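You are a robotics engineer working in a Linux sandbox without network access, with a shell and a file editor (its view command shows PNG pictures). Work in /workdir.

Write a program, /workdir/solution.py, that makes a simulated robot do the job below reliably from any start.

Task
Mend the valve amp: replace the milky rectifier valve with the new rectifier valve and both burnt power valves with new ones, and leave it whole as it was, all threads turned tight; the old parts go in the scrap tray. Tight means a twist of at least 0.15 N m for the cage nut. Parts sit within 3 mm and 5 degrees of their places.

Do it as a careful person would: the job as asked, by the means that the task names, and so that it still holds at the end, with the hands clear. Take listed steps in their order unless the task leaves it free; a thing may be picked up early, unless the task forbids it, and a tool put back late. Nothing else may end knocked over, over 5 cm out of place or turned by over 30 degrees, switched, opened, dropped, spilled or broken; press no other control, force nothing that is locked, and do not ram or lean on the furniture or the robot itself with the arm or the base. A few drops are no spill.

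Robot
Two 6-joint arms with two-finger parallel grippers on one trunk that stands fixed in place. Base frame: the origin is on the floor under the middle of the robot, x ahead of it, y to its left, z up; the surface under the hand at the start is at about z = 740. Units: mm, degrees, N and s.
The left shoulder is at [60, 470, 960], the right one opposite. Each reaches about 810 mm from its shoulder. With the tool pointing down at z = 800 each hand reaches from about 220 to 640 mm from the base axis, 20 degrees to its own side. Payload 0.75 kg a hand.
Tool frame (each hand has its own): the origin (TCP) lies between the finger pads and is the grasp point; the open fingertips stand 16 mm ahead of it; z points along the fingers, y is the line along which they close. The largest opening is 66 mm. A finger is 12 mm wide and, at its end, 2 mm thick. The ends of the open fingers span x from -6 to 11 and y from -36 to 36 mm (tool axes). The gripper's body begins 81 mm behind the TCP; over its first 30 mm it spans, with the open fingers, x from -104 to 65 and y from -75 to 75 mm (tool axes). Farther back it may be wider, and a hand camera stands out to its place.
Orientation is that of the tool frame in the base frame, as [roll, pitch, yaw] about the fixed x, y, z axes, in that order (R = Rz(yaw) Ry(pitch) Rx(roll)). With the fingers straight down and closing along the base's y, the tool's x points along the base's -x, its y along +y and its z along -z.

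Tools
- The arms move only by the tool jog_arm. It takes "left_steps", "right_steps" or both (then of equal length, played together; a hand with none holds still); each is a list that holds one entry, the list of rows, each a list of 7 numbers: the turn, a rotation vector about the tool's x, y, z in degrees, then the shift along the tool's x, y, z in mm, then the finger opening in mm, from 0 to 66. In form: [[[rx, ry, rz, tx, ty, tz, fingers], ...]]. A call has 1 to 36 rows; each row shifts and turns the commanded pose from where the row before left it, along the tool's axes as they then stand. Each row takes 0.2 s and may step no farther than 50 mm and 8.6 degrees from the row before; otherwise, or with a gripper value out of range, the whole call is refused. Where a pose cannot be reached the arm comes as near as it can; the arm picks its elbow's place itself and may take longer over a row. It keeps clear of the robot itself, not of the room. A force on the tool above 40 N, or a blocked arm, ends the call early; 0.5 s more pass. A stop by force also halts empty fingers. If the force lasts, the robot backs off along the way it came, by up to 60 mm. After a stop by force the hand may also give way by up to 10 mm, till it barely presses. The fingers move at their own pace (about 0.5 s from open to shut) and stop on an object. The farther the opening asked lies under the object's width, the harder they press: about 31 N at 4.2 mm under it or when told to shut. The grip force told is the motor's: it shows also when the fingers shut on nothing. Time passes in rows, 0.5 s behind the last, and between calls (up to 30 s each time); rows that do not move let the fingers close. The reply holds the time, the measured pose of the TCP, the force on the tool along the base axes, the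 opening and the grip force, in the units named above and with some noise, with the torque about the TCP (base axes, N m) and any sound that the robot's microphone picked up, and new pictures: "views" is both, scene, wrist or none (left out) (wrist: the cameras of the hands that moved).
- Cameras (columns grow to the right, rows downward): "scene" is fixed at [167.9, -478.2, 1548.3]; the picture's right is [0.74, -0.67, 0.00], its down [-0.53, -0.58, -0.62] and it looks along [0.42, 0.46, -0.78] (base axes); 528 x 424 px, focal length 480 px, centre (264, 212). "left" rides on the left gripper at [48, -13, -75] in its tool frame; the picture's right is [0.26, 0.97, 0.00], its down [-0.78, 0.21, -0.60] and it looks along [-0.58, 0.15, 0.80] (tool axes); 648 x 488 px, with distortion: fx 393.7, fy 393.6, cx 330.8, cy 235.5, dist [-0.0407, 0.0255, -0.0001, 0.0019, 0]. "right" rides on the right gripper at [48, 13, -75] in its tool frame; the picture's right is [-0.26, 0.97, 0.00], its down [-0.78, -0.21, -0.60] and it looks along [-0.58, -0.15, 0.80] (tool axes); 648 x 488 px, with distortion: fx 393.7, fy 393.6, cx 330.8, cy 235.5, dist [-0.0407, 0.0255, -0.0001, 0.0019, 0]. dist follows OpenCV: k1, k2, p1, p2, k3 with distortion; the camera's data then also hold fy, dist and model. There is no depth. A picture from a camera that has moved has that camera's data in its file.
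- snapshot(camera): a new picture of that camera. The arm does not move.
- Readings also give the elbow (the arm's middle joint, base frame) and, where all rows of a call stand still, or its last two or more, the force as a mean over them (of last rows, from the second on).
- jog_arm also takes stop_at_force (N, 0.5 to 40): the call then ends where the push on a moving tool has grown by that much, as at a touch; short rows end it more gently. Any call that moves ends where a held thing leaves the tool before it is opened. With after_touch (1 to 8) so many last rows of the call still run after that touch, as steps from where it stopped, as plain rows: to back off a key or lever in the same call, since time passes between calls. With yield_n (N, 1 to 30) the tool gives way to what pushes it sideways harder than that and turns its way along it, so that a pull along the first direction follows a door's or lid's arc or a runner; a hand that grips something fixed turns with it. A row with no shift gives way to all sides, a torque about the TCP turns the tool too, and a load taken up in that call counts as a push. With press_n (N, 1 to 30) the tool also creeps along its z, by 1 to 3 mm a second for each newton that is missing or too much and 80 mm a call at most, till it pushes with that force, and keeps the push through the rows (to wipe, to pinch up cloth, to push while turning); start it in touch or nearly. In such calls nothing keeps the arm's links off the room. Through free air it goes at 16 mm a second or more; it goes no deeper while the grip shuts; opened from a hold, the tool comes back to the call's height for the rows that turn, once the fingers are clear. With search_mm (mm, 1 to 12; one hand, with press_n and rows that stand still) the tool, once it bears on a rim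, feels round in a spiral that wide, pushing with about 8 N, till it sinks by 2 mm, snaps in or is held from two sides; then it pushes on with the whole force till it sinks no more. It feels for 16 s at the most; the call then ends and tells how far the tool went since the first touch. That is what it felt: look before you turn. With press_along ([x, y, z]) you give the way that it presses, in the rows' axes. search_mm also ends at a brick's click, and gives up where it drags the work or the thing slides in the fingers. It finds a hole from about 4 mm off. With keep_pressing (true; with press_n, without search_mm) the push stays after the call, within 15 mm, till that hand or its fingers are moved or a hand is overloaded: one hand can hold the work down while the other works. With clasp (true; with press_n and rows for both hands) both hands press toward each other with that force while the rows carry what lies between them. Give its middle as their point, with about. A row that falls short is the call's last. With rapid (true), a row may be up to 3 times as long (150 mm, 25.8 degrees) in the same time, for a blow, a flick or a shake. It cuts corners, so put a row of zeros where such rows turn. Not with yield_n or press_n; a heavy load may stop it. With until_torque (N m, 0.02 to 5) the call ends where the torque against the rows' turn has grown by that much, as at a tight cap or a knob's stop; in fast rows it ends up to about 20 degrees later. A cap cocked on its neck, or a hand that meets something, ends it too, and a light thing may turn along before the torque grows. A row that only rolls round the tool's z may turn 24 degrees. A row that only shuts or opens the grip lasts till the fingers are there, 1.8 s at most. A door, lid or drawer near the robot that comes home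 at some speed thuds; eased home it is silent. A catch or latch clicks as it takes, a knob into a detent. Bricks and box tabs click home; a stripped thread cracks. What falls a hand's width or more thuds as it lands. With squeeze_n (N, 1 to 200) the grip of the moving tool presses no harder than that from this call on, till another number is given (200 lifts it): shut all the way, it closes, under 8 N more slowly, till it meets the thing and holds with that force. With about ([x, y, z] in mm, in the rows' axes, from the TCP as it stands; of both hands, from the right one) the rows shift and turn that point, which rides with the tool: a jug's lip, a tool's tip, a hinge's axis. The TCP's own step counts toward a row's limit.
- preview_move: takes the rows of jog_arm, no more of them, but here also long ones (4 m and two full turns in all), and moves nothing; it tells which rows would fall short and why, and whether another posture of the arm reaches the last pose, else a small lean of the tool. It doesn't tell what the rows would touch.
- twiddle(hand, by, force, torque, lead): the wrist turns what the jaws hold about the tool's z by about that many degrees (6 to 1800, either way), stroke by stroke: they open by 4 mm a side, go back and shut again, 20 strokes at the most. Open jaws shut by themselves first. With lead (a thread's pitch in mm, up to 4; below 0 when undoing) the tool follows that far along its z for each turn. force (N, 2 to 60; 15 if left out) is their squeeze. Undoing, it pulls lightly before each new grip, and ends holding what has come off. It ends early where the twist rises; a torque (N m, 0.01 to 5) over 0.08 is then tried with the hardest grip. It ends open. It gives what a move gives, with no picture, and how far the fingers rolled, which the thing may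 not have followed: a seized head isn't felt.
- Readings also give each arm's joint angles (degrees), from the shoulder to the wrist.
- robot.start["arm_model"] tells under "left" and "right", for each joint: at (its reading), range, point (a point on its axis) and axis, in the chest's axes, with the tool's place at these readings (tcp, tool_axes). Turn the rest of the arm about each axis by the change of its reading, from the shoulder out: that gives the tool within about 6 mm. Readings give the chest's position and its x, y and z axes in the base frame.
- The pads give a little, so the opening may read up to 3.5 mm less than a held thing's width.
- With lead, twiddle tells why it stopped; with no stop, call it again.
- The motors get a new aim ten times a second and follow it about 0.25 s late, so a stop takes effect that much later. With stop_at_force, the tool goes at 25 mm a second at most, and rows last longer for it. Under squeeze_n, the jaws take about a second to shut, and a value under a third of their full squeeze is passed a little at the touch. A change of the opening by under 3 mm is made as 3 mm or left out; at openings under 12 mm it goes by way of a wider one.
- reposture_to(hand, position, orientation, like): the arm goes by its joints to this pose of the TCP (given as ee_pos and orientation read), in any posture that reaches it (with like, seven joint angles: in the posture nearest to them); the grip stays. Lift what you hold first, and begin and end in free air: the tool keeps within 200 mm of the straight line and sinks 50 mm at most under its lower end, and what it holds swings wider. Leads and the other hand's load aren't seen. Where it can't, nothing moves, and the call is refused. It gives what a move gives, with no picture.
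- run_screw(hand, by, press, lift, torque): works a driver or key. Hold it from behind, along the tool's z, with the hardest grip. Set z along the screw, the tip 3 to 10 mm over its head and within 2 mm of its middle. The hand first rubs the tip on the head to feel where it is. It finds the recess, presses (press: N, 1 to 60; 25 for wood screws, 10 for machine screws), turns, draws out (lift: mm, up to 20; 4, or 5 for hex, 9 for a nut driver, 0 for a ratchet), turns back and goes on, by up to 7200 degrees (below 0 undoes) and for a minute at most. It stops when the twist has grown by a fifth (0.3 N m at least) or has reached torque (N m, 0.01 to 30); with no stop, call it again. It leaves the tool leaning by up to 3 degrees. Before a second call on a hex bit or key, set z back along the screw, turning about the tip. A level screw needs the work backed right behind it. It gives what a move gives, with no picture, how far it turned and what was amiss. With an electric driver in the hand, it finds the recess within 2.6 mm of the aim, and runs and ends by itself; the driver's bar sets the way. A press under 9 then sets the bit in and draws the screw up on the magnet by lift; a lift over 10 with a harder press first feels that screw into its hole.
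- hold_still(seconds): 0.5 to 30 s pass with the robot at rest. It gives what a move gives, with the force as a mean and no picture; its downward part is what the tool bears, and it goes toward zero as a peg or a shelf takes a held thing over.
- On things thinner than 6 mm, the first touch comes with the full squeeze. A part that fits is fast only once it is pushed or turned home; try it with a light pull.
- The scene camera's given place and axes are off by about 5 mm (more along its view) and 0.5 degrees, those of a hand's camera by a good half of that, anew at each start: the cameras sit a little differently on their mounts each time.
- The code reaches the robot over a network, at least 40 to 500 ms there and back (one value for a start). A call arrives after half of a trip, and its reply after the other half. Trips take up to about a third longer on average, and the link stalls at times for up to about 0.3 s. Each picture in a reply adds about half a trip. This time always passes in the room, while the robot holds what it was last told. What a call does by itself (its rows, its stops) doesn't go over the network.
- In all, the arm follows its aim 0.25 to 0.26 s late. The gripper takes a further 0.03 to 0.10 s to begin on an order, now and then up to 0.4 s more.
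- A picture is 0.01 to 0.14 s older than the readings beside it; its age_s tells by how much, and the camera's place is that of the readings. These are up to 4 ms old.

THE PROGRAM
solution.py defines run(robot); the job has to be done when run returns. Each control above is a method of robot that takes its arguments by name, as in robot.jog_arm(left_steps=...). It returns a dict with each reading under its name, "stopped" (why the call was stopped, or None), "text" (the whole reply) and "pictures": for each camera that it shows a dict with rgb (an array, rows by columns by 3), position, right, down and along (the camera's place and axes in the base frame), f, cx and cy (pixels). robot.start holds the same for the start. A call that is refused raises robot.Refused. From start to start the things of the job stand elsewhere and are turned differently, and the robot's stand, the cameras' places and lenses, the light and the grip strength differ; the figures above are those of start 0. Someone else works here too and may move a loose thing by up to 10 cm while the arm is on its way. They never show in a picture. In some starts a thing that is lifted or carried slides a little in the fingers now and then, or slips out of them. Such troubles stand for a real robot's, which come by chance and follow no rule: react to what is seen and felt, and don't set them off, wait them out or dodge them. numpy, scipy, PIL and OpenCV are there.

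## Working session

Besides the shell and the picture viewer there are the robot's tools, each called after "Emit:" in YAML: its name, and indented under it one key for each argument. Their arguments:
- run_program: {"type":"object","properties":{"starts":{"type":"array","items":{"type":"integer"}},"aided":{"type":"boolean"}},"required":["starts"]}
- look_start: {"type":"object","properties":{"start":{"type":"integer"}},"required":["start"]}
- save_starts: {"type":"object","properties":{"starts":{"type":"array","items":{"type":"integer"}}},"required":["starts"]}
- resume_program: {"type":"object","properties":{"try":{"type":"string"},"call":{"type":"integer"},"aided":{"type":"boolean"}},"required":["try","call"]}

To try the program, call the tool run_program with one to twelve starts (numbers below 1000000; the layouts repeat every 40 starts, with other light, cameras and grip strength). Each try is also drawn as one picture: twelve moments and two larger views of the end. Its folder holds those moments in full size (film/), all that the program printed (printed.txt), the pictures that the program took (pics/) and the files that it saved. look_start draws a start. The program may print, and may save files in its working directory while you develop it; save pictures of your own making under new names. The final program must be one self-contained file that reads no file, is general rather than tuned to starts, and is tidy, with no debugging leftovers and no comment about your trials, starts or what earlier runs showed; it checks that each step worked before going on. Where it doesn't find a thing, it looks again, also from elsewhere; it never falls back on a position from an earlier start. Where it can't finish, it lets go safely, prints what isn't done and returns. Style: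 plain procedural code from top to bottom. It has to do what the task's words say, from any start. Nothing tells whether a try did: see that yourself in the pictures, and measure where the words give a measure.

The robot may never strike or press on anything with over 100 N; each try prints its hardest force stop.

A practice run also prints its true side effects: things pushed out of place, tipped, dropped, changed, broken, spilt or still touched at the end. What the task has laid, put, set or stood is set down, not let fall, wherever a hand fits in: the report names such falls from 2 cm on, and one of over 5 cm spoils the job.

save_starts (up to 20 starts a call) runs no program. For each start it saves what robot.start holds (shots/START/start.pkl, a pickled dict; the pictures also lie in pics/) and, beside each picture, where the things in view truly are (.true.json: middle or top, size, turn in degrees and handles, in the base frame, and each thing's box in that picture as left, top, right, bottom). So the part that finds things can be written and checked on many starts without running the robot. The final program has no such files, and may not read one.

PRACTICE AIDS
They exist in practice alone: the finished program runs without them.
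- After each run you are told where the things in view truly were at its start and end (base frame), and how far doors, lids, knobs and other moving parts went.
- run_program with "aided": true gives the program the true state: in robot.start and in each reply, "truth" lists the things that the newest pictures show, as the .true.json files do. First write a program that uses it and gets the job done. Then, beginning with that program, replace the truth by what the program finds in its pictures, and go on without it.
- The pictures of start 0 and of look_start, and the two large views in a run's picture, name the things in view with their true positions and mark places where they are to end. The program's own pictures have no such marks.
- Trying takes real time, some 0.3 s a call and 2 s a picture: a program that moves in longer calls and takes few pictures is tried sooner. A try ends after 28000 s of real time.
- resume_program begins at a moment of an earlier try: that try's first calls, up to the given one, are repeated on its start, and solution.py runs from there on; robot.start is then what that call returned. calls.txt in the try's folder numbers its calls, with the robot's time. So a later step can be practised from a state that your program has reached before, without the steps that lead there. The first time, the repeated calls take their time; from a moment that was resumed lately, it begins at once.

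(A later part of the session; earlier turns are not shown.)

```bash
cd /workdir && ls runs runs/020_start3 | head -80; sed -n 1,135p runs/020_start3/trace.txt | cut -c1-190
```

```text
runs:
002_start1
004_start0
005_start0
006_start0
007_start1
008_start0
009_start0
010_start0
011_start0
012_start0
013_start0
014_start0
015_start0
016_start0
017_start0
018_start0
019_start0
020_start2
020_start3

runs/020_start3:
calls.txt
ck_cagehover.pkl
ck_cageoff.pkl
ck_cageon.pkl
ck_new0.pkl
ck_new1.pkl
ck_new2.pkl
ck_nutoff.pkl
ck_oldout.pkl
ck_survey.pkl
film
film.png
fit_002_0.jpg
fit_004_0.jpg
fit_006_0.jpg
fit_008_0.jpg
fit_011_0.jpg
fit_014_0.jpg
fit_083_0.jpg
fit_089_0.jpg
fit_091_0.jpg
fit_093_0.jpg
fit_119_0.jpg
fit_126_0.jpg
fit_129_0.jpg
fit_134_0.jpg
fit_152_0.jpg
fit_161_0.jpg
fit_163_0.jpg
fit_165_0.jpg
fit_176_0.jpg
fit_185_0.jpg
fit_188_0.jpg
fit_190_0.jpg
fit_203_0.jpg
fit_211_0.jpg
fit_213_0.jpg
fit_215_0.jpg
fit_229_0.jpg
fit_229_1.jpg
fit_233_0.jpg
fit_233_1.jpg
fit_239_0.jpg
fit_239_1.jpg
fit_248_0.jpg
fit_248_1.jpg
fit_250_0.jpg
fit_253_0.jpg
fit_267_0.jpg
fit_267_1.jpg
fit_272_0.jpg
fit_272_1.jpg
fit_277_0.jpg
fit_277_1.jpg
fit_285_0.jpg
fit_285_1.jpg
fit_287_0.jpg
fit_291_0.jpg
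[1 3s] travel<find_amp l 14  [ 312.    67.8 1064.1] F [ 0.5 -2.9  2. ] Tz -0.01 gap 65.9  
[3 9s] travel<find_amp r 12  [ 312.7  -69.6 1062.2] F [1.3 0.6 1.5] Tz -0.03 gap 65.9  
[4 9s] checkpoint survey
[5 15s] travel<find l 16  [ 346.8  293.5 1028. ] F [ 2.1 -1.   1.5] Tz 0.02 gap 65.9  
[6 15s] LOOK find ok amp 0.77/101 l[15.6 -5.   4.3  0.1 -1.2 -0.6] tray 0.64/103 d[ 36.3 -20.9   0.    0.    0.    0.2] 1.5s
[7 20s] travel<find r 17  [ 353.4 -320.2 1014.1] F [-1.3 -1.3 -1.1] Tz 0.01 gap 65.9  
[8 20s] LOOK find ok amp 0.80/113 r[-12.   -2.6   2.1   0.7   0.1  -0.2] holder 0.97/92 d[-34.8  31.    0.    0.    0.   11.1] 2.1s
[8 20s] [ 36.3 279.1   0.    0.    0.    0.2] [ -54.8 -229.     0.     0.     0.    11.1]
[9 25s] travel<park l 12  [ 305.8  331.  1055.4] F [ 0.   0.1 -0.5] Tz -0.01 gap 65.9  
[10 30s] travel<approach r 21  [ 495.5 -185.9  873. ] F [3.4 0.6 0.1] Tz -0.01 gap 65.9  
[11 30s] LOOK sight ok amp 0.74/212 r[ 0.7  8.9  0.5 -0.8 -0.1  0.6] 1.6s
[12 32s] move<approach r 7  [ 500.5 -176.9  847. ] F [-1.1  0.8  0. ] Tz 0.01 gap 65.9  
[13 34s] move<approach r 6  [ 501.4 -179.2  844. ] F [ 1.1 -0.2 -0.6] Tz 0.02 gap 65.9  
[14 34s] LOOK sight ok amp 0.62/195 r[-0.3  1.4 -0.1 -0.3 -0.   0.1] 1.4s
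[15 37s] set_grip<approach r 4  [ 501.5 -179.1  843.8] F [ 1.4  0.5 -0.1] Tz 0.01 gap 36.0  
[16 39s] move<approach r 9  [ 501.3 -169.9  811.3] F [-2.8 -1.4  0.3] Tz -0.01 gap 36.0  
[17 54s] twirl<take_nut_off r 36  [ 503.8 -167.6  815.7] F [-0.1 -0.1  1.7] Tz 0.01 gap 21.8  
[18 65s] twirl<take_nut_off r 36  [ 502.6 -168.2  815.9] F [-1.4 -0.2  0.8] Tz 0.04 gap 32.8  
[19 69s] twirl<take_nut_off r 13  [ 502.  -167.6  816. ] F [-1.4 -0.5  1.2] Tz -0.01 gap 32.5  
[20 71s] set_grip<take_nut_off r 4  [ 499.7 -166.6  815.7] F [-4.4 -2.4  2.8] Tz -0.05 gap 23.0  
[21 73s] push<pull r 7  [ 499.3 -166.5  816. ] F [ -2.6  -1.7 -15.7] Tz -0.06 gap 23.0  
[22 74s] set_grip<take_nut_off r 4  [ 498.4 -166.2  815.9] F [-1.9 -1.  -0.5] Tz -0.01 gap 32.9  
[23 76s] move<take_nut_off r 6  [ 501.8 -169.   811.3] F [0.9 0.6 0.4] Tz 0.01 gap 32.9  
[24 87s] twirl<take_nut_off r 36  [ 503.4 -167.6  816.4] F [-1.3 -0.2  0.8] Tz -0.01 gap 22.0  
[25 97s] twirl<take_nut_off r 36  [ 502.9 -169.5  816.3] F [-0.3  0.1  1. ] Tz 0.0 gap 32.8  
[26 101s] twirl<take_nut_off r 13  [ 502.1 -168.5  816.1] F [-1.5 -1.1  0.5] Tz 0.02 gap 32.5  
[27 103s] set_grip<take_nut_off r 4  [ 499.8 -168.   815.8] F [-6.  -2.6  1.1] Tz -0.04 gap 23.0  
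[28 105s] push<pull r 7  [ 499.5 -167.9  816. ] F [ -3.   -2.3 -11.3] Tz 0.0 gap 23.0  
[29 107s] set_grip<take_nut_off r 4  [ 499.5 -167.8  816.5] F [-3.1 -1.7 -0.1] Tz 0.0 gap 32.9  
[30 108s] move<take_nut_off r 6  [ 502.1 -168.6  813.7] F [1.4 0.7 0.4] Tz 0.03 gap 32.9  
[31 110s] move<take_nut_off r 6  [ 501.4 -170.4  812.1] F [-2.5 -2.3 -0.1] Tz -0.01 gap 32.9  
[32 126s] twirl<take_nut_off r 36  [ 503.3 -168.4  816.4] F [-2.3 -1.1  1.4] Tz 0.07 gap 21.8  
[33 136s] twirl<take_nut_off r 36  [ 502.6 -169.1  816.2] F [-2.4 -0.1  0. ] Tz -0.01 gap 33.5  
[34 140s] twirl<take_nut_off r 13  [ 502.6 -168.5  816.7] F [-3.9 -1.8  0.6] Tz 0.04 gap 33.5  
[35 142s] set_grip<take_nut_off r 4  [ 499.8 -167.6  816.9] F [-8.4 -3.7  0.6] Tz -0.07 gap 23.0  
[36 144s] push<pull r 7  [ 499.6 -167.5  817.1] F [ -4.2  -1.6 -10.9] Tz 0.0 gap 23.0  
[37 145s] set_grip<take_nut_off r 4  [ 500.9 -167.1  817.1] F [-0.7 -0.1  0.1] Tz -0.01 gap 32.9  
[38 147s] move<take_nut_off r 6  [ 503.4 -170.3  812. ] F [-1.6  0.2 -0.1] Tz -0.03 gap 32.9  
[39 149s] move<take_nut_off r 6  [ 503.4 -170.4  811.3] F [1.9 1.4 2.6] Tz -0.01 gap 32.9  
[40 151s] move<take_nut_off r 6  [ 501.  -170.9  811.5] F [-0.9 -0.4 -1.6] Tz -0.04 gap 32.9  
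[41 153s] move<take_nut_off r 6  [ 500.8 -170.6  812. ] F [-0.4  0.8 -0.9] Tz 0.02 gap 32.9  
[42 155s] move<take_nut_off r 6  [ 500.8 -170.5  812.7] F [-2.3 -0.8 -0.8] Tz -0.01 gap 32.9  
[43 156s] move<take_nut_off r 6  [ 502.4 -169.8  813.8] F [-2.5 -0.6 -0.2] Tz -0.05 gap 32.9  
[44 167s] twirl<take_nut_off r 36  [ 502.9 -168.5  816.3] F [ 1.   1.1 -0.1] Tz 0.04 gap 22.1  
[45 177s] twirl<take_nut_off r 36  [ 501.6 -168.4  816.1] F [-0.6 -0.5 -0.2] Tz -0.05 gap 33.5  
[46 181s] twirl<take_nut_off r 13  [ 502.4 -168.9  816.3] F [-0.9 -0.9  0.3] Tz -0.02 gap 33.5  
[47 183s] set_grip<take_nut_off r 4  [ 499.8 -168.3  815.9] F [-6.9 -3.2  3.1] Tz -0.09 gap 22.8  
[48 185s] push<pull r 7  [ 499.4 -168.2  816.3] F [ -2.8  -0.6 -14.1] Tz -0.03 gap 22.8  
[49 187s] set_grip<take_nut_off r 4  [ 499.5 -168.4  816.2] F [ 1.1  0.5 -0.1] Tz -0.04 gap 32.8  
[50 188s] move<take_nut_off r 6  [ 502.2 -169.5  815.1] F [-1.2 -0.3  0.1] Tz 0.01 gap 32.8  
[51 199s] twirl<take_nut_off r 36  [ 501.9 -170.   816.3] F [-2.7 -1.1  0. ] Tz 0.0 gap 22.1  
[52 210s] twirl<take_nut_off r 36  [ 500.8 -168.9  816.1] F [-1.6 -1.5  0.4] Tz -0.03 gap 33.5  
[53 214s] twirl<take_nut_off r 13  [ 502.2 -170.3  816.3] F [-1.1 -0.3  0. ] Tz 0.02 gap 33.5  
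[54 215s] set_grip<take_nut_off r 4  [ 499.5 -169.8  815.5] F [-7.2 -2.8  1.4] Tz -0.04 gap 22.5  
[55 217s] push<pull r 7  [ 499.2 -169.6  815.8] F [ -2.1  -1.3 -11.6] Tz 0.07 gap 22.5  
[56 219s] set_grip<take_nut_off r 4  [ 500.4 -169.6  816.8] F [-1.7 -1.3 -0.3] Tz -0.02 gap 32.5  
[57 221s] move<take_nut_off r 6  [ 503.9 -169.7  816.7] F [-1.6 -0.2 -0.8] Tz -0.04 gap 32.8  
[58 222s] move<take_nut_off r 6  [ 503.7 -169.6  816.8] F [ 1.8  0.4 -0.1] Tz 0.03 gap 32.5  
[59 224s] move<take_nut_off r 6  [ 503.6 -169.3  816.9] F [ 1.2 -0.3  0.3] Tz 0.02 gap 32.5  
[60 226s] move<take_nut_off r 6  [ 500.8 -170.5  814.8] F [-2.7 -1.  -0.9] Tz 0.0 gap 32.5  
[61 228s] move<take_nut_off r 6  [ 503.4 -169.9  816.8] F [1.1 0.1 0.8] Tz 0.01 gap 32.5  
[62 230s] move<take_nut_off r 6  [ 501.9 -169.8  816. ] F [-0.8 -0.3  0.7] Tz 0.0 gap 32.5  
[63 241s] twirl<take_nut_off r 36  [ 501.9 -169.6  816.4] F [0.4 0.1 0.1] Tz 0.06 gap 22.1  
[64 251s] twirl<take_nut_off r 36  [ 501.3 -169.1  816.3] F [0.3 0.6 0.7] Tz -0.02 gap 32.6  
[65 255s] twirl<take_nut_off r 13  [ 500.6 -169.6  816.2] F [-0.1 -0.2 -0.1] Tz 0.04 gap 33.5  
[66 256s] set_grip<take_nut_off r 4  [ 498.8 -169.   815.3] F [0.1 0.4 0.1] Tz -0.06 gap 21.4  
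[67 258s] push<pull r 7  [ 498.7 -168.9  815.4] F [ 3.1  1.3 -6.1] Tz -0.01 gap 21.4  
[68 260s] push<pull r 7  [ 498.4 -168.9  815.6] F [ -1.4   0.4 -19. ] Tz -0.01 gap 21.4  
[69 262s] set_grip<take_nut_off r 4  [ 497.5 -169.4  813.6] F [ 3.4  1.6 -0.3] Tz 0.04 gap 33.5  
[70 264s] move<take_nut_off r 6  [ 500.  -171.2  815.4] F [0.4 0.  0.1] Tz 0.01 gap 33.5  
[71 266s] move<take_nut_off r 6  [ 501.4 -170.7  816. ] F [-1.4 -0.3 -0.3] Tz -0.02 gap 33.5  
[72 276s] twirl<take_nut_off r 36  [ 501.9 -169.3  817.4] F [-2.  -0.7 -0.1] Tz 0.02 gap 21.3  
[73 287s] twirl<take_nut_off r 36  [ 500.3 -169.   815.3] F [-0.1 -0.2 -0.5] Tz 0.0 gap 33.0  
[74 290s] twirl<take_nut_off r 13  [ 501.2 -168.2  816.3] F [ 0.2  0.  -0.3] Tz 0.04 gap 33.5  
[75 292s] set_grip<take_nut_off r 4  [ 499.5 -167.1  816.1] F [-2.  -1.1 -0.2] Tz -0.01 gap 21.1  
[76 294s] push<pull r 7  [ 499.6 -166.7  817.3] F [-4.8 -3.5 -2.8] Tz -0.1 gap 21.1  
[77 296s] push<pull r 7  [ 500.  -166.3  818.1] F [-1.4 -2.  -3.9] Tz 0.01 gap 21.1  
[78 298s] push<pull r 7  [ 499.9 -166.4  819.1] F [-3.3 -3.1 -5. ] Tz -0.09 gap 21.1  
[79 300s] push<pull r 7  [ 499.9 -166.5  819.9] F [-4.3 -3.1 -6.5] Tz -0.03 gap 21.1  
[80 302s] push<pull r 7  [ 504.  -163.2  834.7] F [ 0.5  0.1 -2.4] Tz 0.05 gap 21.1  
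[81 304s] move<take_nut_off r 8  [ 502.7 -164.4  854.6] F [ 1.4  1.5 -0.6] Tz 0.05 gap 21.1  
[82 310s] travel<set_aside r 21  [ 372.8 -110.4  797.6] F [ 1.6  1.5 -0.3] Tz 0.04 gap 21.1  
[83 310s] LOOK set_aside ok amp 0.95/65 r[ 4.2  3.  -2.8  0.   0.3 -0. ] nut 0.91/70 d[ 3.4 -2.4  0.5  0.1 -0.9 -0. ] 1.4s
[84 312s] move<set_aside r 7  [ 369.1 -102.4  766.3] F [ 1.2  2.  -1.4] Tz -0.01 gap 21.1  
[85 314s] lower<set_aside r 6  [ 369.9 -102.9  756.9] F [-1.3 -0.7  9.5] Tz 0.0 gap 21.0  
[86 316s] set_grip<release r 4  [ 367.7 -102.5  757.2] F [-3.6 -1.4  2.9] Tz 0.02 gap 37.0  
[87 319s] move<release r 11  [ 368.  -114.8  824.4] F [ 0.6  0.6 -0.7] Tz 0.03 gap 37.0  
[88 320s] set_grip<release r 4  [ 368.3 -115.3  824.4] F [-0.4 -0.6 -0.8] Tz -0.03 gap 65.9  
[89 320s] LOOK sight ok amp 0.96/150 r[ 0.7  1.  -0.7 -0.2 -0.1 -0.1] nut 0.96/51 d[-2.2  0.2  0.   0.   0.   0.1] 1.4s
[89 320s] checkpoint nutoff
[90 325s] travel<approach r 17  [501.1 -91.9 958.7] F [-1.9 -1.6 -1.4] Tz -0.06 gap 65.9  
[91 325s] LOOK sight ok amp 0.59/127 r[ 3.1  0.6  0.8 -0.3  0.1  0.3] 1.3s
[92 328s] move<approach r 7  [501.6 -68.4 934.2] F [ 0.3 -0.2  0.9] Tz -0.04 gap 65.9  
[93 328s] LOOK sight ok amp 0.71/96 r[-1.1  0.9  0.4 -0.4 -0.1  0.3] 1.5s
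[94 330s] set_grip<approach r 4  [501.2 -68.1 934.3] F [2.2 1.6 0.3] Tz 0.03 gap 40.0  
[95 333s] move<approach r 9  [503.9 -45.9 911.1] F [2.7 1.1 3.1] Tz 0.02 gap 40.0  
[96 334s] move<approach r 6  [503.4 -45.9 911.2] F [ 1.3 -0.6  2. ] Tz -0.05 gap 39.9  
[97 336s] move<approach r 6  [502.9 -46.3 911. ] F [ 1.  -0.2  4.2] Tz -0.01 gap 39.8  
[98 338s] move<approach r 6  [503.7 -46.1 911. ] F [4.6 1.1 6.8] Tz 0.08 gap 39.9  
[99 340s] move<approach r 6  [502.1 -46.  911.2] F [1.5 0.3 3.5] Tz 0.03 gap 39.9  
[100 342s] move<approach r 6  [502.9 -46.2 910.9] F [5.1 1.7 8.6] Tz 0.05 gap 39.9  
[101 344s] move<approach r 6  [501.1 -46.4 911.1] F [ 1.3 -0.3  6. ] Tz 0.02 gap 39.8  
[102 345s] move<approach r 6  [501.6 -46.1 911. ] F [ 0.5 -0.7  6. ] Tz -0.07 gap 39.8  
[103 347s] set_grip<grasp r 4  [500.7 -45.1 911. ] F [3.7 1.5 6.6] Tz -0.03 gap 13.4  
[104 349s] push<pull r 7  [500.3 -45.  911.2] F [ 2.6  0.3 -3.1] Tz -0.05 gap 13.4  
[105 351s] push<pull r 7  [500.5 -44.1 914. ] F [-2.8 -3.  -4.6] Tz -0.23 gap 13.4  
[106 353s] push<pull r 7  [500.6 -43.9 914.7] F [-2.4 -2.7 -5. ] Tz -0.16 gap 13.4  
[107 355s] push<pull r 7  [500.8 -43.3 916.8] F [ 0.3 -0.4 -4.6] Tz -0.2 gap 13.4  
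[108 357s] push<pull r 7  [500.3 -42.6 920.3] F [-1.9 -1.6 -5. ] Tz -0.24 gap 13.4  
[109 359s] push<pull r 7  [500.6 -42.4 921.8] F [ 0.1 -0.6 -5. ] Tz -0.15 gap 13.4  
[110 361s] push<pull r 7  [499.6 -41.8 928. ] F [ 0.8  0.8 -4.6] Tz -0.04 gap 13.4  
[111 363s] move<take_cage_off r 8  [498.7 -47.3 937.7] F [ 3.   1.9 -0.7] Tz 0.05 gap 13.4  
[112 366s] move<take_cage_off r 7  [499.  -46.5 943.1] F [-1.3 -1.5 -3.4] Tz 0.01 gap 13.4  
[113 368s] move<take_cage_off r 7  [500.3 -44.7 948.4] F [ 0.9 -0.1 -2.1] Tz -0.04 gap 13.4  
[114 369s] move<take_cage_off r 6  [500.3 -44.2 949.7] F [ 1.1  0.9 -2.3] Tz 0.0 gap 13.4  
[115 371s] move<take_cage_off r 6  [499.3 -45.2 950.7] F [-1.5 -1.8 -2.6] Tz -0.05 gap 13.4  
[116 373s] move<take_cage_off r 6  [500.7 -44.4 955.4] F [ 5.2  3.  -1.1] Tz 0.04 gap 13.4  
[117 376s] move<take_cage_off r 12  [ 500.4  -45.7 1021.4] F [ 2.8  1.9 -1.6] Tz -0.01 gap 13.4  
[118 382s] travel<set_aside r 23  [269.8 -46.1 901.9] F [-0.5  0.4 -2.7] Tz -0.04 gap 13.4  
[119 382s] LOOK set_aside ok amp 0.96/47 r[-1.5  2.6 -0.8 -0.  -0.1  0.1] cage 0.65/151 d[ 2.6 -1.7 -0.2 -1.4  0.1  0.6] 1.6s
[120 384s] move<set_aside r 7  [270.1 -49.3 867.1] F [ 1.4  2.6 -2. ] Tz 0.08 gap 13.4  
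[121 386s] lower<set_aside r 6  [270.2 -48.9 856.4] F [ 0.6 -0.1 -0.3] Tz 0.09 gap 13.4  
[122 388s] lower<set_aside r 4  [269.7 -48.  855.6] F [ 0.5 -1.1  4. ] Tz 0.17 gap 13.4  
[123 389s] set_grip<release r 4  [270.5 -47.5 855.9] F [ 0.1  0.2 -0.6] Tz 0.01 gap 29.5  
[124 392s] move<release r 11  [271.  -76.3 920.5] F [-0.3 -0.1  0.5] Tz 0.03 gap 29.5  
[125 394s] set_grip<release r 4  [271.  -76.6 920.3] F [-0.9 -0.8 -0.7] Tz -0.06 gap 65.9  
[126 394s] LOOK sight ok amp 0.99/77 r[ 0.6  1.1 -1.1 -0.2 -0.   0.1] cage 0.75/99 d[-1.2  0.4  0.   0.   0.   0.3] 1.0s
[127 400s] travel<park r 24  [ 274.4 -328.3 1046.8] F [-0.2 -0.4 -0.4] Tz 0.0 gap 65.9  
[127 400s] checkpoint cageoff
[128 405s] travel<approach l 20  [479.   54.3 905.4] F [-1.3  1.8 -1.5] Tz 0.03 gap 65.9  
[129 405s] LOOK sight ok amp 0.60/263 l[-1.2 16.7  2.7 -2.1  0.4  0.6] 1.8s
[130 408s] move<approach l 7  [483.1  30.9 889. ] F [-1.4  1.9  0.2] Tz -0.03 gap 65.9  
[131 410s] move<approach l 6  [485.5  29.5 893.7] F [ 0.1  1.2 -0.5] Tz 0.02 gap 65.9  
[132 412s] move<approach l 6  [485.9  29.4 894. ] F [ 1.4 -1.9  1.1] Tz 0.0 gap 65.9  
[133 413s] move<approach l 6  [486.   30.7 892.9] F [ 0.3 -0.9  0.8] Tz -0.01 gap 65.9  
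```

```bash
cd /workdir && sed -n 136,420p runs/020_start3/trace.txt | grep -v set_grip | cut -c1-200
```

```text
[134 413s] LOOK sight ok amp 0.59/190 l[ 2.3  0.4 -0.6 -0.  -0.3 -0.1] 1.4s
[136 418s] move<approach l 9  [499.7  14.1 863.1] F [-2.8  3.8 -0.9] Tz 0.01 gap 50.0  
[137 420s] move<approach l 6  [500.5  13.9 863.7] F [-2.1  2.4  0.2] Tz 0.03 gap 50.0  
[138 422s] move<approach l 6  [500.4  13.9 863.7] F [ 1.4 -0.2 -0.1] Tz 0.05 gap 50.0  
[139 424s] move<approach l 6  [499.2  14.1 862.7] F [-1.4  0.8 -0.7] Tz -0.02 gap 50.0  
[140 426s] move<approach l 6  [499.8  13.6 863.7] F [-0.4  0.6 -0.2] Tz 0.0 gap 50.0  
[141 427s] move<approach l 6  [499.5  13.4 864. ] F [-2.   2.6 -0.6] Tz 0.02 gap 50.0  
[142 429s] move<approach l 6  [500.4  14.2 864.3] F [ 1.4 -1.4 -0.2] Tz -0.01 gap 50.0  
[144 433s] push<pull l 7  [500.5  12.9 867.2] F [-3.1  3.2 -3.1] Tz 0.01 gap 30.4  {'heard': 'pop'}
[145 435s] push<pull l 7  [500.7  12.5 868.6] F [-3.5  3.4 -3.8] Tz 0.02 gap 30.4  
[146 437s] push<pull l 7  [501.3  12.1 871.5] F [-3.8  4.2 -4.1] Tz 0.02 gap 30.4  
[147 439s] push<pull l 7  [501.5  11.9 872.7] F [-0.1  0.4 -3.1] Tz 0.0 gap 30.4  
[148 441s] push<pull l 7  [503.4   9.9 884.6] F [ 0.2 -0.4 -3. ] Tz -0.02 gap 30.4  
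[149 443s] move<scrap l 8  [502.7  10.2 896.3] F [ 0.3 -0.1 -1.9] Tz 0.0 gap 30.4  
[150 451s] travel<scrap l 36  [516.  273.6 898. ] F [ 4.2 -2.2 -1.5] Tz -0.06 gap 30.4  
[151 453s] travel<scrap l 7  [518.  274.5 848.1] F [-0.2  0.5 -0.1] Tz -0.01 gap 30.4  
[152 453s] LOOK scrap ok amp 0.97/30 l[ 0.2 -2.5  0.3  0.6  0.3 -0.2] tray 1.00/107 d[-0.5  0.2  0.   0.   0.   0.1] old0 0.55/150 d[-1.4 -0.1  0.7  1.6  1.8  0. ] 1.7s
[153 457s] move<scrap l 10  [517.9 271.4 787.4] F [ 0.9 -0.5 -1.2] Tz -0.04 gap 30.4  
[154 459s] move<scrap l 6  [519.1 273.6 787.6] F [ 1.7 -0.4  0.2] Tz -0.03 gap 30.4  
[155 461s] lower<scrap l 6  [519.2 272.7 773.8] F [-2.9  1.9  2.3] Tz -0.05 gap 30.4  
[156 462s] lower<scrap l 4  [520.9 272.2 773.6] F [-3.5  1.5  4.4] Tz 0.02 gap 30.4  
[158 466s] move<scrap l 10  [520.5 270.1 830.3] F [-0.8  0.2 -0.4] Tz -0.06 gap 39.3  
[160 470s] move<scrap l 8  [518.7 269.9 879. ] F [ 0.5  0.2 -0.2] Tz -0.05 gap 65.9  
[161 470s] LOOK scrap ok amp 1.00/29 l[ 1.  -0.7  0.  -0.2 -0.3 -0.1] tray 1.00/175 d[0.2 0.1 0.  0.  0.  0. ] old0 0.87/98 d[-4.1 -3.9  3.4  3.9  4.5 -0. ] 1.1s
[162 478s] travel<approach l 35  [470.9  -3.4 910.8] F [ 1.5 -1.5  0.5] Tz 0.01 gap 65.9  
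[163 478s] LOOK sight ok amp 0.66/227 l[ 1.6  0.5 -1.1 -0.1 -0.1 -0.1] 1.1s
[164 481s] move<approach l 7  [485.2 -23.5 881. ] F [ 1.  -1.7  0.4] Tz -0.02 gap 65.9  
[165 481s] LOOK sight ok amp 0.65/195 l[ 1.7  0.3 -0.3 -0.1 -0.1 -0.1] 1.1s
[167 486s] move<approach l 9  [498.3 -43.6 856.8] F [-2.5  1.1  0.3] Tz 0.02 gap 50.0  
[168 488s] move<approach l 6  [500.9 -42.4 857.5] F [-2.4  3.1  0.3] Tz 0.02 gap 50.0  
[170 491s] push<pull l 7  [500.4 -44.3 859.9] F [-2.8  2.9 -2.8] Tz 0.01 gap 26.9  {'heard': 'pop'}
[171 493s] push<pull l 7  [501.3 -45.5 862.8] F [-4.2  4.4 -3.1] Tz 0.0 gap 26.7  
[172 495s] push<pull l 7  [501.6 -45.3 864.2] F [-0.6  0.7 -3. ] Tz 0.01 gap 26.7  
[173 497s] push<pull l 7  [503.4 -47.  871.9] F [-0.5  0.7 -3. ] Tz 0.03 gap 26.7  
[174 500s] move<scrap l 8  [503.7 -47.3 881.5] F [-0.2 -1.3 -0.8] Tz -0.03 gap 26.7  
[175 506s] travel<scrap l 29  [516.8 238.6 842.2] F [-0.5  1.3 -0.9] Tz -0.09 gap 26.7  
[176 506s] LOOK scrap ok amp 0.97/39 l[-0.3 -1.8  1.  -0.2 -0.3 -0.1] tray 1.00/99 d[ 0.2  0.3  0.   0.   0.  -0.1] old1 0.67/150 d[-1.   0.   0.9  0.1  0.6 -0. ] 1.1s
[177 510s] move<scrap l 10  [523.5 234.9 784.4] F [ 0.5 -0.3 -0.4] Tz -0.07 gap 26.7  
[178 511s] move<scrap l 6  [522.7 236.7 783.7] F [ 0.6  0.  -0.6] Tz 0.07 gap 26.7  
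[179 513s] lower<scrap l 6  [521.9 236.3 769.8] F [-3.1  2.7  2.2] Tz -0.04 gap 26.7  
[180 515s] lower<scrap l 4  [523.4 235.7 769.6] F [-0.3  0.3  3.3] Tz 0.0 gap 26.7  
[182 519s] move<scrap l 10  [523.1 233.7 828.9] F [ 1.3 -1.9 -1.7] Tz -0.03 gap 35.8  
[184 523s] move<scrap l 8  [519.4 233.5 878.1] F [-0.2  0.9 -0.1] Tz -0.03 gap 65.8  
[185 523s] LOOK scrap ok amp 0.74/61 l[-0.4 -0.8 -0.3 -0.1 -0.1 -0.1] tray 1.00/174 d[-0.7 -0.3  0.   0.   0.   0.2] old1 0.61/86 d[ 0.7 -3.9  0.4  3.3  2.4  0. ] 1.9s
[186 532s] travel<approach l 36  [469.1 -56.3 901.6] F [-4.2  5.   0.1] Tz -0.01 gap 65.8  
[187 534s] travel<approach l 4  [469.6 -56.9 902.4] F [-1.   0.1 -0.5] Tz 0.0 gap 65.8  
[188 534s] LOOK sight ok amp 0.93/150 l[ 2.2  0.5 -0.8 -0.  -0.1  0. ] 0.9s
[189 536s] move<approach l 7  [485.2 -77.6 878.4] F [-2.   2.9 -0.6] Tz -0.02 gap 65.8  
[190 536s] LOOK sight ok amp 0.88/123 l[ 1.9  0.4 -0.7  0.  -0.2 -0.2] 0.9s
[192 540s] move<approach l 9  [499.3 -99.2 854.2] F [ 2.2 -2.7 -0.2] Tz 0.01 gap 49.8  
[193 542s] move<approach l 6  [500.3 -99.2 855.1] F [-0.9  2.7 -0.9] Tz 0.01 gap 49.8  
[194 544s] move<approach l 6  [500.3 -99.3 855.1] F [ 1.7 -2.2  1.1] Tz -0.05 gap 49.8  
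[195 546s] move<approach l 6  [499.6 -98.1 852. ] F [-2.3  1.9 -1. ] Tz 0.02 gap 49.8  
[196 548s] move<approach l 6  [499.7 -97.9 850.8] F [ 4.5 -6.5 -1.2] Tz -0.01 gap 49.8  
[197 550s] move<approach l 6  [500.3 -99.2 855.3] F [ 0.2  0.4 -0.7] Tz 0.02 gap 49.8  
[199 553s] push<pull l 7  [ 499.9 -100.2  860. ] F [-1.3  1.9 -3.5] Tz 0.0 gap 26.7  {'heard': 'pop'}
[200 555s] push<pull l 7  [ 501.3 -101.6  873. ] F [ 1.5 -2.  -2.6] Tz 0.02 gap 26.7  
[201 558s] move<scrap l 8  [ 500.  -100.2  889.5] F [ 4.8 -6.7  0.3] Tz 0.0 gap 26.7  
[202 565s] travel<scrap l 30  [518.8 199.4 838.6] F [ 0.9 -0.7 -1. ] Tz 0.0 gap 26.7  
[203 565s] LOOK scrap FAILED amp 0.84/56 l[ 0.3 -1.2  0.2 -0.3 -0.3 -0. ] tray 1.00/61 d[ 0.  0.  0.  0.  0. -0.] old2 0.61/150 d[ 0. -0.  0.  0.  0.  0.] 1.8s
[204 568s] move<scrap l 10  [519.5 199.4 781.2] F [-1.1  1.5  0.1] Tz -0.01 gap 26.7  
[205 570s] lower<scrap l 7  [520.1 198.6 767.3] F [-3.2  2.2  2.3] Tz 0.05 gap 26.7  
[206 572s] lower<scrap l 4  [521.5 198.4 767. ] F [-2.7  1.7  3.7] Tz 0.06 gap 26.7  
[208 576s] move<scrap l 10  [521.6 195.9 829.1] F [-1.2  0.4 -0.5] Tz -0.13 gap 35.8  
[210 580s] move<scrap l 8  [521.  195.6 878.3] F [-0.1  0.6  0.2] Tz -0.02 gap 65.8  
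[211 580s] LOOK scrap ok amp 0.76/143 l[-0.3 -1.3  0.2 -0.3 -0.2 -0.1] tray 1.00/156 d[ 0.1  0.2  0.   0.   0.  -0. ] old2 0.58/85 d[ 0.2 -4.9  2.2  1.1  1.8  0. ] 2.2s
[211 580s] checkpoint oldout
[212 587s] travel<approach r 23  [ 493.3 -291.2  861.9] F [-1.2  0.  -1.1] Tz -0.09 gap 65.9  
[213 587s] LOOK sight ok amp 0.81/321 r[-0.1  0.9  1.4 -0.2  0.1 -0.2] holder 0.96/27 d[ 0.7 -1.1  0.   0.   0.   0.3] 1.3s
[214 590s] move<approach r 7  [ 503.1 -279.   840.1] F [ 0.3  0.6 -0.1] Tz 0.05 gap 65.9  
[215 590s] LOOK sight ok amp 0.77/312 r[-0.4  0.9  0.1 -0.2 -0.   0.1] holder 0.96/28 d[ 0.3  0.5  0.   0.   0.  -0.3] 1.2s
[217 594s] move<approach r 9  [ 509.9 -265.2  811.3] F [-0.8 -0.4  0. ] Tz -0.03 gap 48.0  
[219 598s] push<pull r 7  [ 513.8 -263.1  816.8] F [-0.3 -0.  -3.2] Tz -0.03 gap 30.2  
[220 600s] push<pull r 7  [ 514.3 -263.2  822.5] F [ 1.7  0.5 -2.6] Tz -0.04 gap 30.2  
[221 602s] push<pull r 7  [ 513.7 -263.5  828.1] F [ 1.5  0.6 -2.7] Tz 0.11 gap 30.2  
[222 604s] move<fit_valve r 8  [ 513.1 -263.8  845.4] F [ 0.2  0.8 -1.3] Tz -0.05 gap 30.2  
[223 612s] travel<fit_valve l 32  [406.4 105.4 959.1] F [ 0.7 -2.2  1. ] Tz 0.01 gap 65.8  
[224 616s] travel<fit_valve r 19  [504.9  10.6 902.2] F [-3.2 -3.1 -0.6] Tz -0.01 gap 30.2  
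[225 618s] move<mate r 7  [502.7  11.1 887.9] F [ 1.7  2.3 -0.4] Tz 0.01 gap 30.2  
[226 620s] move<mate r 6  [501.5   9.5 886.1] F [-2.6 -1.7 -1.6] Tz -0.03 gap 30.2  
[227 622s] move<mate r 6  [503.2  11.9 892.5] F [-1.1 -1.9 -1.1] Tz 0.0 gap 30.2  
[229 622s] LOOK mate ok amp 0.78/479 r[-0.4  2.6 -1.1  0.2  0.   0.3] l[ 0.8  0.6 -1.7  0.1  0.2 -0.1] new0 0.60/301 d[ 3.1 -1.8  0.2  0.3 -0.5 -0. ] 3.3s
[230 626s] move<mate r 7  [502.5  11.8 884.4] F [-4.1 -4.2 -2.3] Tz -0.02 gap 30.2  
[231 628s] move<mate r 6  [500.7  12.4 881.4] F [-3.4 -2.7 -1. ] Tz -0.03 gap 30.2  
[233 628s] LOOK mate ok amp 0.76/481 r[-0.3  1.  -0.4 -0.2  0.1 -0.1] l[-0.4 -0.2 -0.2 -0.1  0.1 -0. ] new0 0.61/302 d[-0.   0.   0.1  0.2 -0.   0.1] 2.9s
[234 632s] move<mate r 6  [501.7  12.2 882. ] F [ 3.   2.5 -0.8] Tz 0.01 gap 30.2  
[235 634s] move<mate r 6  [500.8  11.3 880.6] F [-2.4 -1.6 -2.5] Tz -0.02 gap 30.2  
[236 635s] move<mate r 6  [501.2  13.4 882.6] F [-2.1 -1.8 -1.2] Tz 0.02 gap 30.2  
[237 637s] move<mate r 6  [501.5  12.6 879.6] F [ 0.1  0.3 -1.1] Tz 0.0 gap 30.2  
[239 637s] LOOK mate ok amp 0.76/476 r[ 0.4  1.  -0.2 -0.1  0.2  0.1] l[-0.1 -0.1 -0.4 -0.   0.  -0. ] new0 0.62/300 d[ 0. -0.  0. -0. -0.  0.] 2.8s
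[240 641s] push<mate r 8  [500.1  10.6 866.7] F [0.5 0.6 1. ] Tz -0.01 gap 30.2  
[241 643s] push<fit_valve r 7  [502.1  12.  864.6] F [-0.1 -0.2 11.4] Tz 0.03 gap 30.1  
[242 645s] push<fit_valve r 7  [501.9  12.  864.4] F [ 1.   0.8 14.7] Tz 0.01 gap 30.1  
[243 647s] push<fit_valve r 7  [501.6  11.5 863.5] F [ 2.6  2.8 21. ] Tz 0.01 gap 30.1  {'heard': 'snap'}
[245 652s] move<release r 11  [489.6  -8.4 924.8] F [-0.1  0.  -0.6] Tz 0.0 gap 46.1  
[248 653s] LOOK fit_valve ok amp 0.78/537 r[ 0.9  0.3 -0.5 -0.1  0.   0.1] l[ 0.2  0.2 -0.4  0.1 -0.1  0. ] new0 0.73/209 d[-0.9  0.3 -0.2 -0.5  0.2  0. ] 2.2s
[248 653s] checkpoint new0
[249 660s] travel<approach r 21  [ 433.8 -308.5  868.6] F [-0.9  0.1  0.6] Tz -0.02 gap 65.9  
[250 660s] LOOK sight ok amp 0.83/349 r[ 0.5  1.1  0.4 -0.4 -0.2 -0.1] holder 0.76/57 d[6.4 0.2 0.  0.  0.  0.7] 1.4s
[251 663s] move<approach r 8  [ 446.  -289.   830.9] F [-0.6  0.  -0.6] Tz -0.01 gap 65.9  
[252 664s] move<approach r 6  [ 449.5 -290.1  833.8] F [0.  0.7 0.5] Tz 0.05 gap 65.9  
[253 664s] LOOK sight ok amp 0.81/340 r[-0.   0.8 -0.4 -0.1 -0.1  0.1] holder 0.85/74 d[ 0.1 -0.1  0.   0.   0.   0. ] 1.4s
[255 669s] move<approach r 9  [ 455.3 -276.1  801.1] F [-1.1  0.4  0.4] Tz 0.01 gap 48.0  
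[256 671s] move<approach r 6  [ 454.  -274.2  802.6] F [0.1 0.5 0. ] Tz 0.0 gap 48.0  
[258 675s] push<pull r 7  [ 456.5 -273.6  805.9] F [-0.4  0.  -3.2] Tz -0.03 gap 27.2  
[259 677s] push<pull r 7  [ 457.  -273.4  810.9] F [ 1.1  0.7 -3. ] Tz -0.07 gap 27.2  
[260 679s] push<pull r 7  [ 456.6 -273.8  815.8] F [ 1.4  0.7 -3.1] Tz -0.06 gap 27.2  
[261 681s] push<pull r 7  [ 456.6 -273.6  820.6] F [-0.   0.1 -3.3] Tz -0.07 gap 27.2  
[262 683s] move<fit_valve r 8  [ 456.1 -274.5  838.5] F [ 0.3 -1.4 -0.9] Tz -0.01 gap 27.2  
[263 686s] travel<fit_valve l 11  [404.3  47.1 957.8] F [ 2.3 -2.7  0.4] Tz -0.01 gap 65.8  
[264 691s] travel<fit_valve r 19  [506.8 -47.6 892.6] F [2.  2.3 0. ] Tz 0.0 gap 27.2  
[265 693s] move<mate r 7  [501.4 -45.6 879.8] F [-1.6 -2.3 -0.4] Tz -0.02 gap 27.2  
[267 693s] LOOK mate ok amp 0.90/549 r[-0.3  1.3 -0.4 -0.1  0.3  0.2] l[ 1.5  0.6  0.1  0.1 -0.2 -0. ] new1 0.69/278 d[ 1.9 -2.   0.1 -0.5 -0.3  0.1] 3.7s
[268 697s] move<mate r 6  [500.7 -44.7 871.3] F [-2.  -1.6 -0.8] Tz -0.02 gap 27.2  
[269 699s] move<mate r 6  [500.4 -44.9 871.2] F [-2.8 -2.4 -0.8] Tz 0.01 gap 27.2  
[270 701s] move<mate r 6  [501.3 -43.8 872.2] F [-0.2  0.2 -0.2] Tz 0.0 gap 27.2  
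[272 701s] LOOK mate ok amp 0.90/529 r[ 0.1  1.1 -0.4 -0.1  0.1  0. ] l[-0.2 -0.  -0.5 -0.  -0.1 -0. ] new1 0.68/273 d[ 0. -0. -0. -0.  0.  0.] 2.5s
[273 704s] move<mate r 6  [502.5 -44.3 872.5] F [-0.4 -0.6 -1.3] Tz 0.01 gap 27.2  
[274 706s] move<mate r 6  [502.1 -43.4 873. ] F [ 1.4  1.7 -0.3] Tz 0.03 gap 27.2  
[275 708s] move<mate r 6  [501.4 -44.3 872.3] F [2.5 1.9 0.2] Tz -0.01 gap 27.2  
[277 708s] LOOK mate ok amp 0.90/530 r[ 0.   0.9 -0.2 -0.2  0.1  0. ] l[-0.2  0.2 -0.4  0.  -0.1  0. ] new1 0.69/276 d[ 0. -0. -0. -0. -0.  0.] 2.5s
[278 712s] push<mate r 8  [501.4 -45.4 861.5] F [1.8 1.2 1.6] Tz 0.02 gap 27.2  
[279 714s] push<fit_valve r 7  [501.7 -45.4 856.1] F [-1.4 -1.7  8.6] Tz -0.01 gap 27.2  
[280 716s] push<fit_valve r 7  [501.8 -45.5 855.7] F [ 0.5 -0.2 15.7] Tz -0.02 gap 27.2  
[282 720s] move<release r 11  [490.4 -66.6 918.5] F [3.3 1.8 0.9] Tz 0.0 gap 43.1  
[285 722s] LOOK fit_valve ok amp 0.87/652 r[ 0.1  0.3 -0.6  0.   0.   0.1] l[-0.2  0.  -0.8 -0.  -0.1  0. ] new1 0.74/197 d[-0.6  1.1  0.4 -0.1 -0.1 -0. ] 2.7s
[285 722s] checkpoint new1
[286 728s] travel<approach r 20  [ 379.1 -318.4  865.8] F [ 0.8  0.3 -1.1] Tz -0.06 gap 65.9  
[287 728s] LOOK sight ok amp 0.86/291 r[ 0.3  0.8 -0.5 -0.4 -0.  -0.1] holder 0.85/77 d[ 5.1  0.4  0.   0.   0.  -0. ] 1.4s
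[288 731s] move<approach r 7  [ 387.2 -303.8  830.4] F [-0.8  0.1 -1.8] Tz -0.05 gap 65.9  
[289 733s] move<approach r 6  [ 391.6 -302.4  835.4] F [-0.2  0.5 -1.2] Tz -0.06 gap 65.9  
[290 734s] move<approach r 6  [ 389.3 -303.   830.4] F [ 1.6  0.7 -0.9] Tz 0.08 gap 65.9  
[291 734s] LOOK sight ok amp 0.88/283 r[ 0.1  1.2  0.1 -0.1 -0.1 -0. ] holder 0.82/86 d[-0.1 -0.   0.   0.   0.   0.2] 1.4s
[293 739s] move<approach r 9  [ 396.8 -287.   800.3] F [ 0.6  0.8 -1.3] Tz 0.06 gap 48.0  
[294 741s] move<approach r 6  [ 398.8 -286.9  804.8] F [-0.1  0.2 -0.5] Tz -0.01 gap 48.0  
[295 743s] move<approach r 6  [ 395.6 -286.7  802.2] F [-0.5 -0.2 -0.5] Tz 0.02 gap 48.0  
[297 747s] push<pull r 7  [ 398.4 -285.   807.7] F [ 0.1 -0.4 -2.6] Tz 0.07 gap 27.2  
[298 749s] push<pull r 7  [ 399.9 -284.8  814.1] F [ 2.8  1.1 -3.1] Tz -0.03 gap 27.2  
[299 751s] push<pull r 7  [ 398.  -285.2  819.7] F [ 0.6  0.4 -3.2] Tz -0.05 gap 27.2  
[300 753s] move<fit_valve r 8  [ 398.5 -285.5  841.1] F [-1.1  0.1  0.4] Tz 0.0 gap 27.2  
[301 756s] travel<fit_valve l 13  [406.1 -10.5 957.9] F [ 3.2 -3.1  0.7] Tz -0.02 gap 65.8  
[302 761s] travel<fit_valve r 18  [ 502.3 -103.9  890.1] F [-1.4 -0.2 -1.5] Tz 0.01 gap 27.2  
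[303 762s] move<mate r 6  [ 503.1 -103.4  879.9] F [-0.5 -0.7 -0.3] Tz 0.01 gap 27.2  
[305 762s] LOOK mate ok amp 0.86/541 r[0.5 1.3 0.3 0.1 0.3 0.2] l[ 2.   0.2  0.4 -0.  -0.2  0.1] new2 0.67/279 d[ 2.  -0.6  0.5 -0.2 -0.6 -0. ] 2.7s
[306 766s] move<mate r 6  [ 500.7 -102.   872. ] F [-1.8 -1.5 -1.2] Tz 0.02 gap 27.2  
[308 766s] LOOK mate ok amp 0.86/527 r[ 0.1  0.8 -0.3 -0.1  0.1  0. ] l[ 0.  -0.1 -0.1 -0.  -0.  -0. ] new2 0.71/279 d[-0.   0.  -0.  -0.   0.2 -0. ] 2.6s
[309 770s] push<mate r 8  [ 501.  -103.   863.3] F [-0.2 -0.1  2.9] Tz 0.0 gap 27.2  
[310 772s] push<fit_valve r 7  [ 501.8 -102.7  855.6] F [-0.8 -1.5 10.4] Tz 0.03 gap 27.2  
[311 774s] push<fit_valve r 7  [ 501.8 -102.6  855.4] F [ 0.1 -0.3 16.9] Tz -0.05 gap 27.2  
[313 778s] move<release r 11  [ 490.7 -120.5  919.9] F [2.7 2.2 0.6] Tz 0.05 gap 43.3  
[316 780s] LOOK fit_valve ok amp 0.85/619 r[ 0.7  0.3 -0.4 -0.2 -0.  -0. ] l[-0.1  0.  -0.7  0.  -0.1  0. ] new2 0.78/178 d[-0.9  0.3 -0.   0.2 -0.1 -0. ] 2.6s
[316 780s] checkpoint new2
[317 787s] travel<park l 24  [ 308.4  333.7 1054. ] F [-0.1 -1.2  0.6] Tz 0.04 gap 65.8  
[318 791s] travel<approach r 18  [276.7 -90.1 912. ] F [ 0.5  0.5 -0.7] Tz -0.03 gap 65.9  
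[319 791s] LOOK sight ok amp 0.96/91 r[ 0.   0.6 -2.   0.1  0.1  0.3] cage 0.77/124 d[-0.4 -1.1  0.   0.   0.  -0. ] 1.0s
[320 794s] move<approach r 7  [271.9 -69.1 878.7] F [ 0.4  0.6 -1.7] Tz -0.03 gap 65.9  
[321 794s] LOOK sight ok amp 0.94/68 r[-0.4  1.2 -0.4 -0.3 -0.   0.1] cage 0.82/168 d[-0.1  0.1  0.   0.   0.   0.2] 1.0s
[323 798s] move<approach r 9  [272.8 -46.5 855.7] F [0.9 0.6 1.1] Tz 0.0 gap 40.0  
[324 800s] move<approach r 6  [273.3 -44.9 856.1] F [1.2 1.3 0.8] Tz 0.09 gap 40.0  
[325 802s] move<approach r 6  [273.4 -45.3 855.4] F [-0.4 -0.9  2.8] Tz -0.09 gap 39.9  
[326 804s] move<approach r 6  [273.8 -44.2 855.8] F [-1.1 -2.3  4.3] Tz 0.0 gap 40.0  
[327 806s] move<approach r 6  [273.8 -44.2 855.8] F [-0.1  0.   4.2] Tz -0.01 gap 40.0  
[328 807s] move<approach r 6  [273.8 -43.9 856. ] F [-0.1 -0.7  1.1] Tz -0.02 gap 40.0  
[329 809s] move<approach r 6  [273.7 -44.1 855.7] F [2.3 2.1 5.7] Tz -0.04 gap 39.8  
[330 811s] move<approach r 6  [273.8 -44.3 855.6] F [2.1 1.7 8.7] Tz 0.07 gap 39.8  
[332 815s] move<put_cage_on r 9  [268.9 -48.3 873.1] F [ 0.  -0.8 -2.6] Tz -0.06 gap 13.4  
[333 821s] travel<put_cage_on r 23  [ 503.1  -43.8 1010.6] F [ 4.   2.3 -0.3] Tz 0.05 gap 13.4  
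[334 825s] travel<put_cage_on l 18  [ 352.3   81.5 1017.5] F [ 1.1 -1.5  0.6] Tz 0.0 gap 65.8  
[336 825s] LOOK put_cage_on ok amp 0.88/238 r[ 0.1  0.5  3.  -0.1  0.4  0. ] l[ 0.7  0.3 -0.6 -0.1 -0.2 -0. ] cage 0.61/332 d[ 3.8  0.9  0.5  0.5 -1.1  0.2] 2.8s
[337 828s] move<put_cage_on r 6  [ 501.2  -46.5 1008.9] F [-3.  -2.3 -3.2] Tz -0.02 gap 13.4  
[338 830s] move<put_cage_on r 6  [ 502.1  -45.7 1015.1] F [-1.3 -0.2 -3.3] Tz -0.05 gap 13.4  
[340 830s] LOOK put_cage_on ok amp 0.88/241 r[ 0.1  1.6 -1.7 -0.2  0.   0.2] l[ 0.1  0.4  0.3  0.1 -0.1 -0. ] cage 0.69/329 d[ 1.3  1.9 -1.1 -0.1 -0.2 -0.1] 2.5s
[341 834s] move<put_cage_on r 10  [500.3 -47.8 966.7] F [ 0.3  0.  -2.9] Tz 0.01 gap 13.4  
[342 836s] move<put_cage_on r 6  [501.4 -47.1 970.1] F [ 4.3  1.9 -0.8] Tz 0.07 gap 13.4  
[342 836s] checkpoint cagehover
[343 838s] move<mate r 9  [501.9 -47.4 939.9] F [ 1.1  1.4 -1.6] Tz 0.03 gap 13.4  
[345 838s] LOOK mate ok amp 0.81/270 r[-0.6  1.9 -0.8 -0.2 -0.1 -0. ] l[ 0.1  0.3 -0.6  0.  -0.1  0. ] cage 0.75/302 d[-0.1  0.2  0.   0.   0.1  0.1] 2.3s
[346 841s] move<mate r 7  [502.5 -47.  930.9] F [ 3.7  2.3 -1.6] Tz 0.05 gap 13.4  
[347 843s] move<mate r 6  [501.1 -48.  928.4] F [-2.  -0.6 -3.6] Tz -0.04 gap 13.4  
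[348 845s] move<mate r 6  [501.4 -48.3 926.9] F [ 2.1  1.3 -2.5] Tz 0.05 gap 13.4  
[349 847s] move<mate r 6  [500.9 -48.1 928.1] F [ 2.2  1.8 -2. ] Tz 0.06 gap 13.4  
[350 849s] move<mate r 6  [502.3 -48.2 928.2] F [ 0.8  1.1 -2.9] Tz -0.08 gap 13.4  
[352 849s] LOOK mate ok amp 0.75/266 r[-0.2  1.5 -0.3 -0.2  0.1  0.1] l[-0.2  0.  -0.5 -0.  -0.1  0. ] cage 0.73/299 d[-0.   0.3  0.   0.1  0.   0. ] 2.3s
[353 852s] move<mate r 6  [501.4 -49.2 927.6] F [ 3.2  1.4 -3. ] Tz 0.01 gap 13.4  
[354 854s] move<mate r 6  [502.5 -48.3 928.3] F [ 0.   0.3 -2.6] Tz -0.03 gap 13.4  
[355 855s] move<mate r 6  [501.3 -48.4 929. ] F [-1.5 -0.3 -2.2] Tz -0.03 gap 13.4  
[357 855s] LOOK mate ok amp 0.75/272 r[-0.3  0.9 -0.2 -0.2 -0.   0.1] l[-0.1 -0.1 -0.4 -0.  -0.  -0. ] cage 0.75/296 d[ 0.  -0.1 -0.  -0.  -0.   0. ] 2.4s
[358 858s] move<mate r 6  [501.9 -47.9 930. ] F [ 2.6  1.5 -1.7] Tz 0.05 gap 13.4  
[359 860s] move<mate r 6  [502.2 -48.  929.7] F [-0.9 -0.3 -3.5] Tz -0.05 gap 13.4  
[360 862s] move<mate r 6  [501.8 -48.  929.6] F [-3.5 -1.1 -2.2] Tz -0.05 gap 13.4  
[361 864s] move<mate r 6  [502.6 -47.7 929.3] F [ 0.5 -0.3 -1.5] Tz -0.02 gap 13.4  
[362 866s] move<mate r 6  [501.1 -47.9 928.3] F [ 2.8  1.4 -2. ] Tz 0.02 gap 13.4  
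[364 866s] LOOK mate ok amp 0.76/272 r[-0.2  1.1 -0.3 -0.2  0.   0.1] l[-0.1  0.1 -0.4  0.  -0.1  0. ] cage 0.76/296 d[-0.  0.  0.  0.  0.  0.] 2.2s
[365 869s] move<mate r 6  [502.3 -48.4 929.4] F [-2.  -2.5 -3. ] Tz -0.01 gap 13.4  
[366 870s] move<mate r 6  [502.8 -47.5 930. ] F [-3.1 -1.4 -3.4] Tz -0.06 gap 13.4  
[367 872s] move<mate r 6  [502.3 -48.1 926.6] F [-1.3 -0.5 -2.2] Tz -0.07 gap 13.4  
[368 874s] move<mate r 6  [503.  -47.9 929.8] F [-2.7 -2.3 -3.5] Tz -0.05 gap 13.4  
[369 876s] move<mate r 6  [501.3 -46.9 929.6] F [-0.1  0.2 -2.8] Tz 0.0 gap 13.4  
[370 878s] move<mate r 6  [501.1 -48.1 926.7] F [-0.1 -0.2 -2.3] Tz -0.03 gap 13.4  
[371 880s] move<mate r 6  [502.7 -46.6 932. ] F [-2.5 -2.1 -2.7] Tz -0.09 gap 13.4  
[372 881s] move<mate r 6  [502.8 -46.8 930.9] F [-1.1 -1.  -2. ] Tz -0.07 gap 13.4  
[374 881s] LOOK mate ok amp 0.78/268 r[-0.4  1.2 -0.2 -0.2  0.1  0. ] l[-0.2  0.1 -0.5  0.  -0.1 -0. ] cage 0.75/299 d[-0.   0.1 -0.  -0.   0.   0. ] 2.4s
[375 885s] push<mate r 8  [501.  -48.  916.3] F [-0.5  0.6 -0.3] Tz -0.09 gap 13.4  
[376 886s] lower<put_cage_on r 5  [501.7 -47.5 911.3] F [0.6 0.2 4.5] Tz 0.02 gap 13.4  
[377 888s] lower<put_cage_on r 4  [502.1 -46.7 911.2] F [ 0.6 -1.   8.3] Tz 0.11 gap 13.4  
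[379 892s] move<release r 11  [501.6 -75.5 974.1] F [-2.9 -2.6 -2.5] Tz -0.06 gap 29.5  
[382 894s] LOOK put_cage_on ok amp 0.81/351 r[ 1.8  0.1 -0.9  0.2  0.5  0.3] l[-0.2  0.2 -0.3  0.   0.  -0. ] cage 0.79/263 d[-0.4 -1.9 -1.2 -0.7 -0.5 -0.2] 2.4s
[382 894s] checkpoint cageon
```

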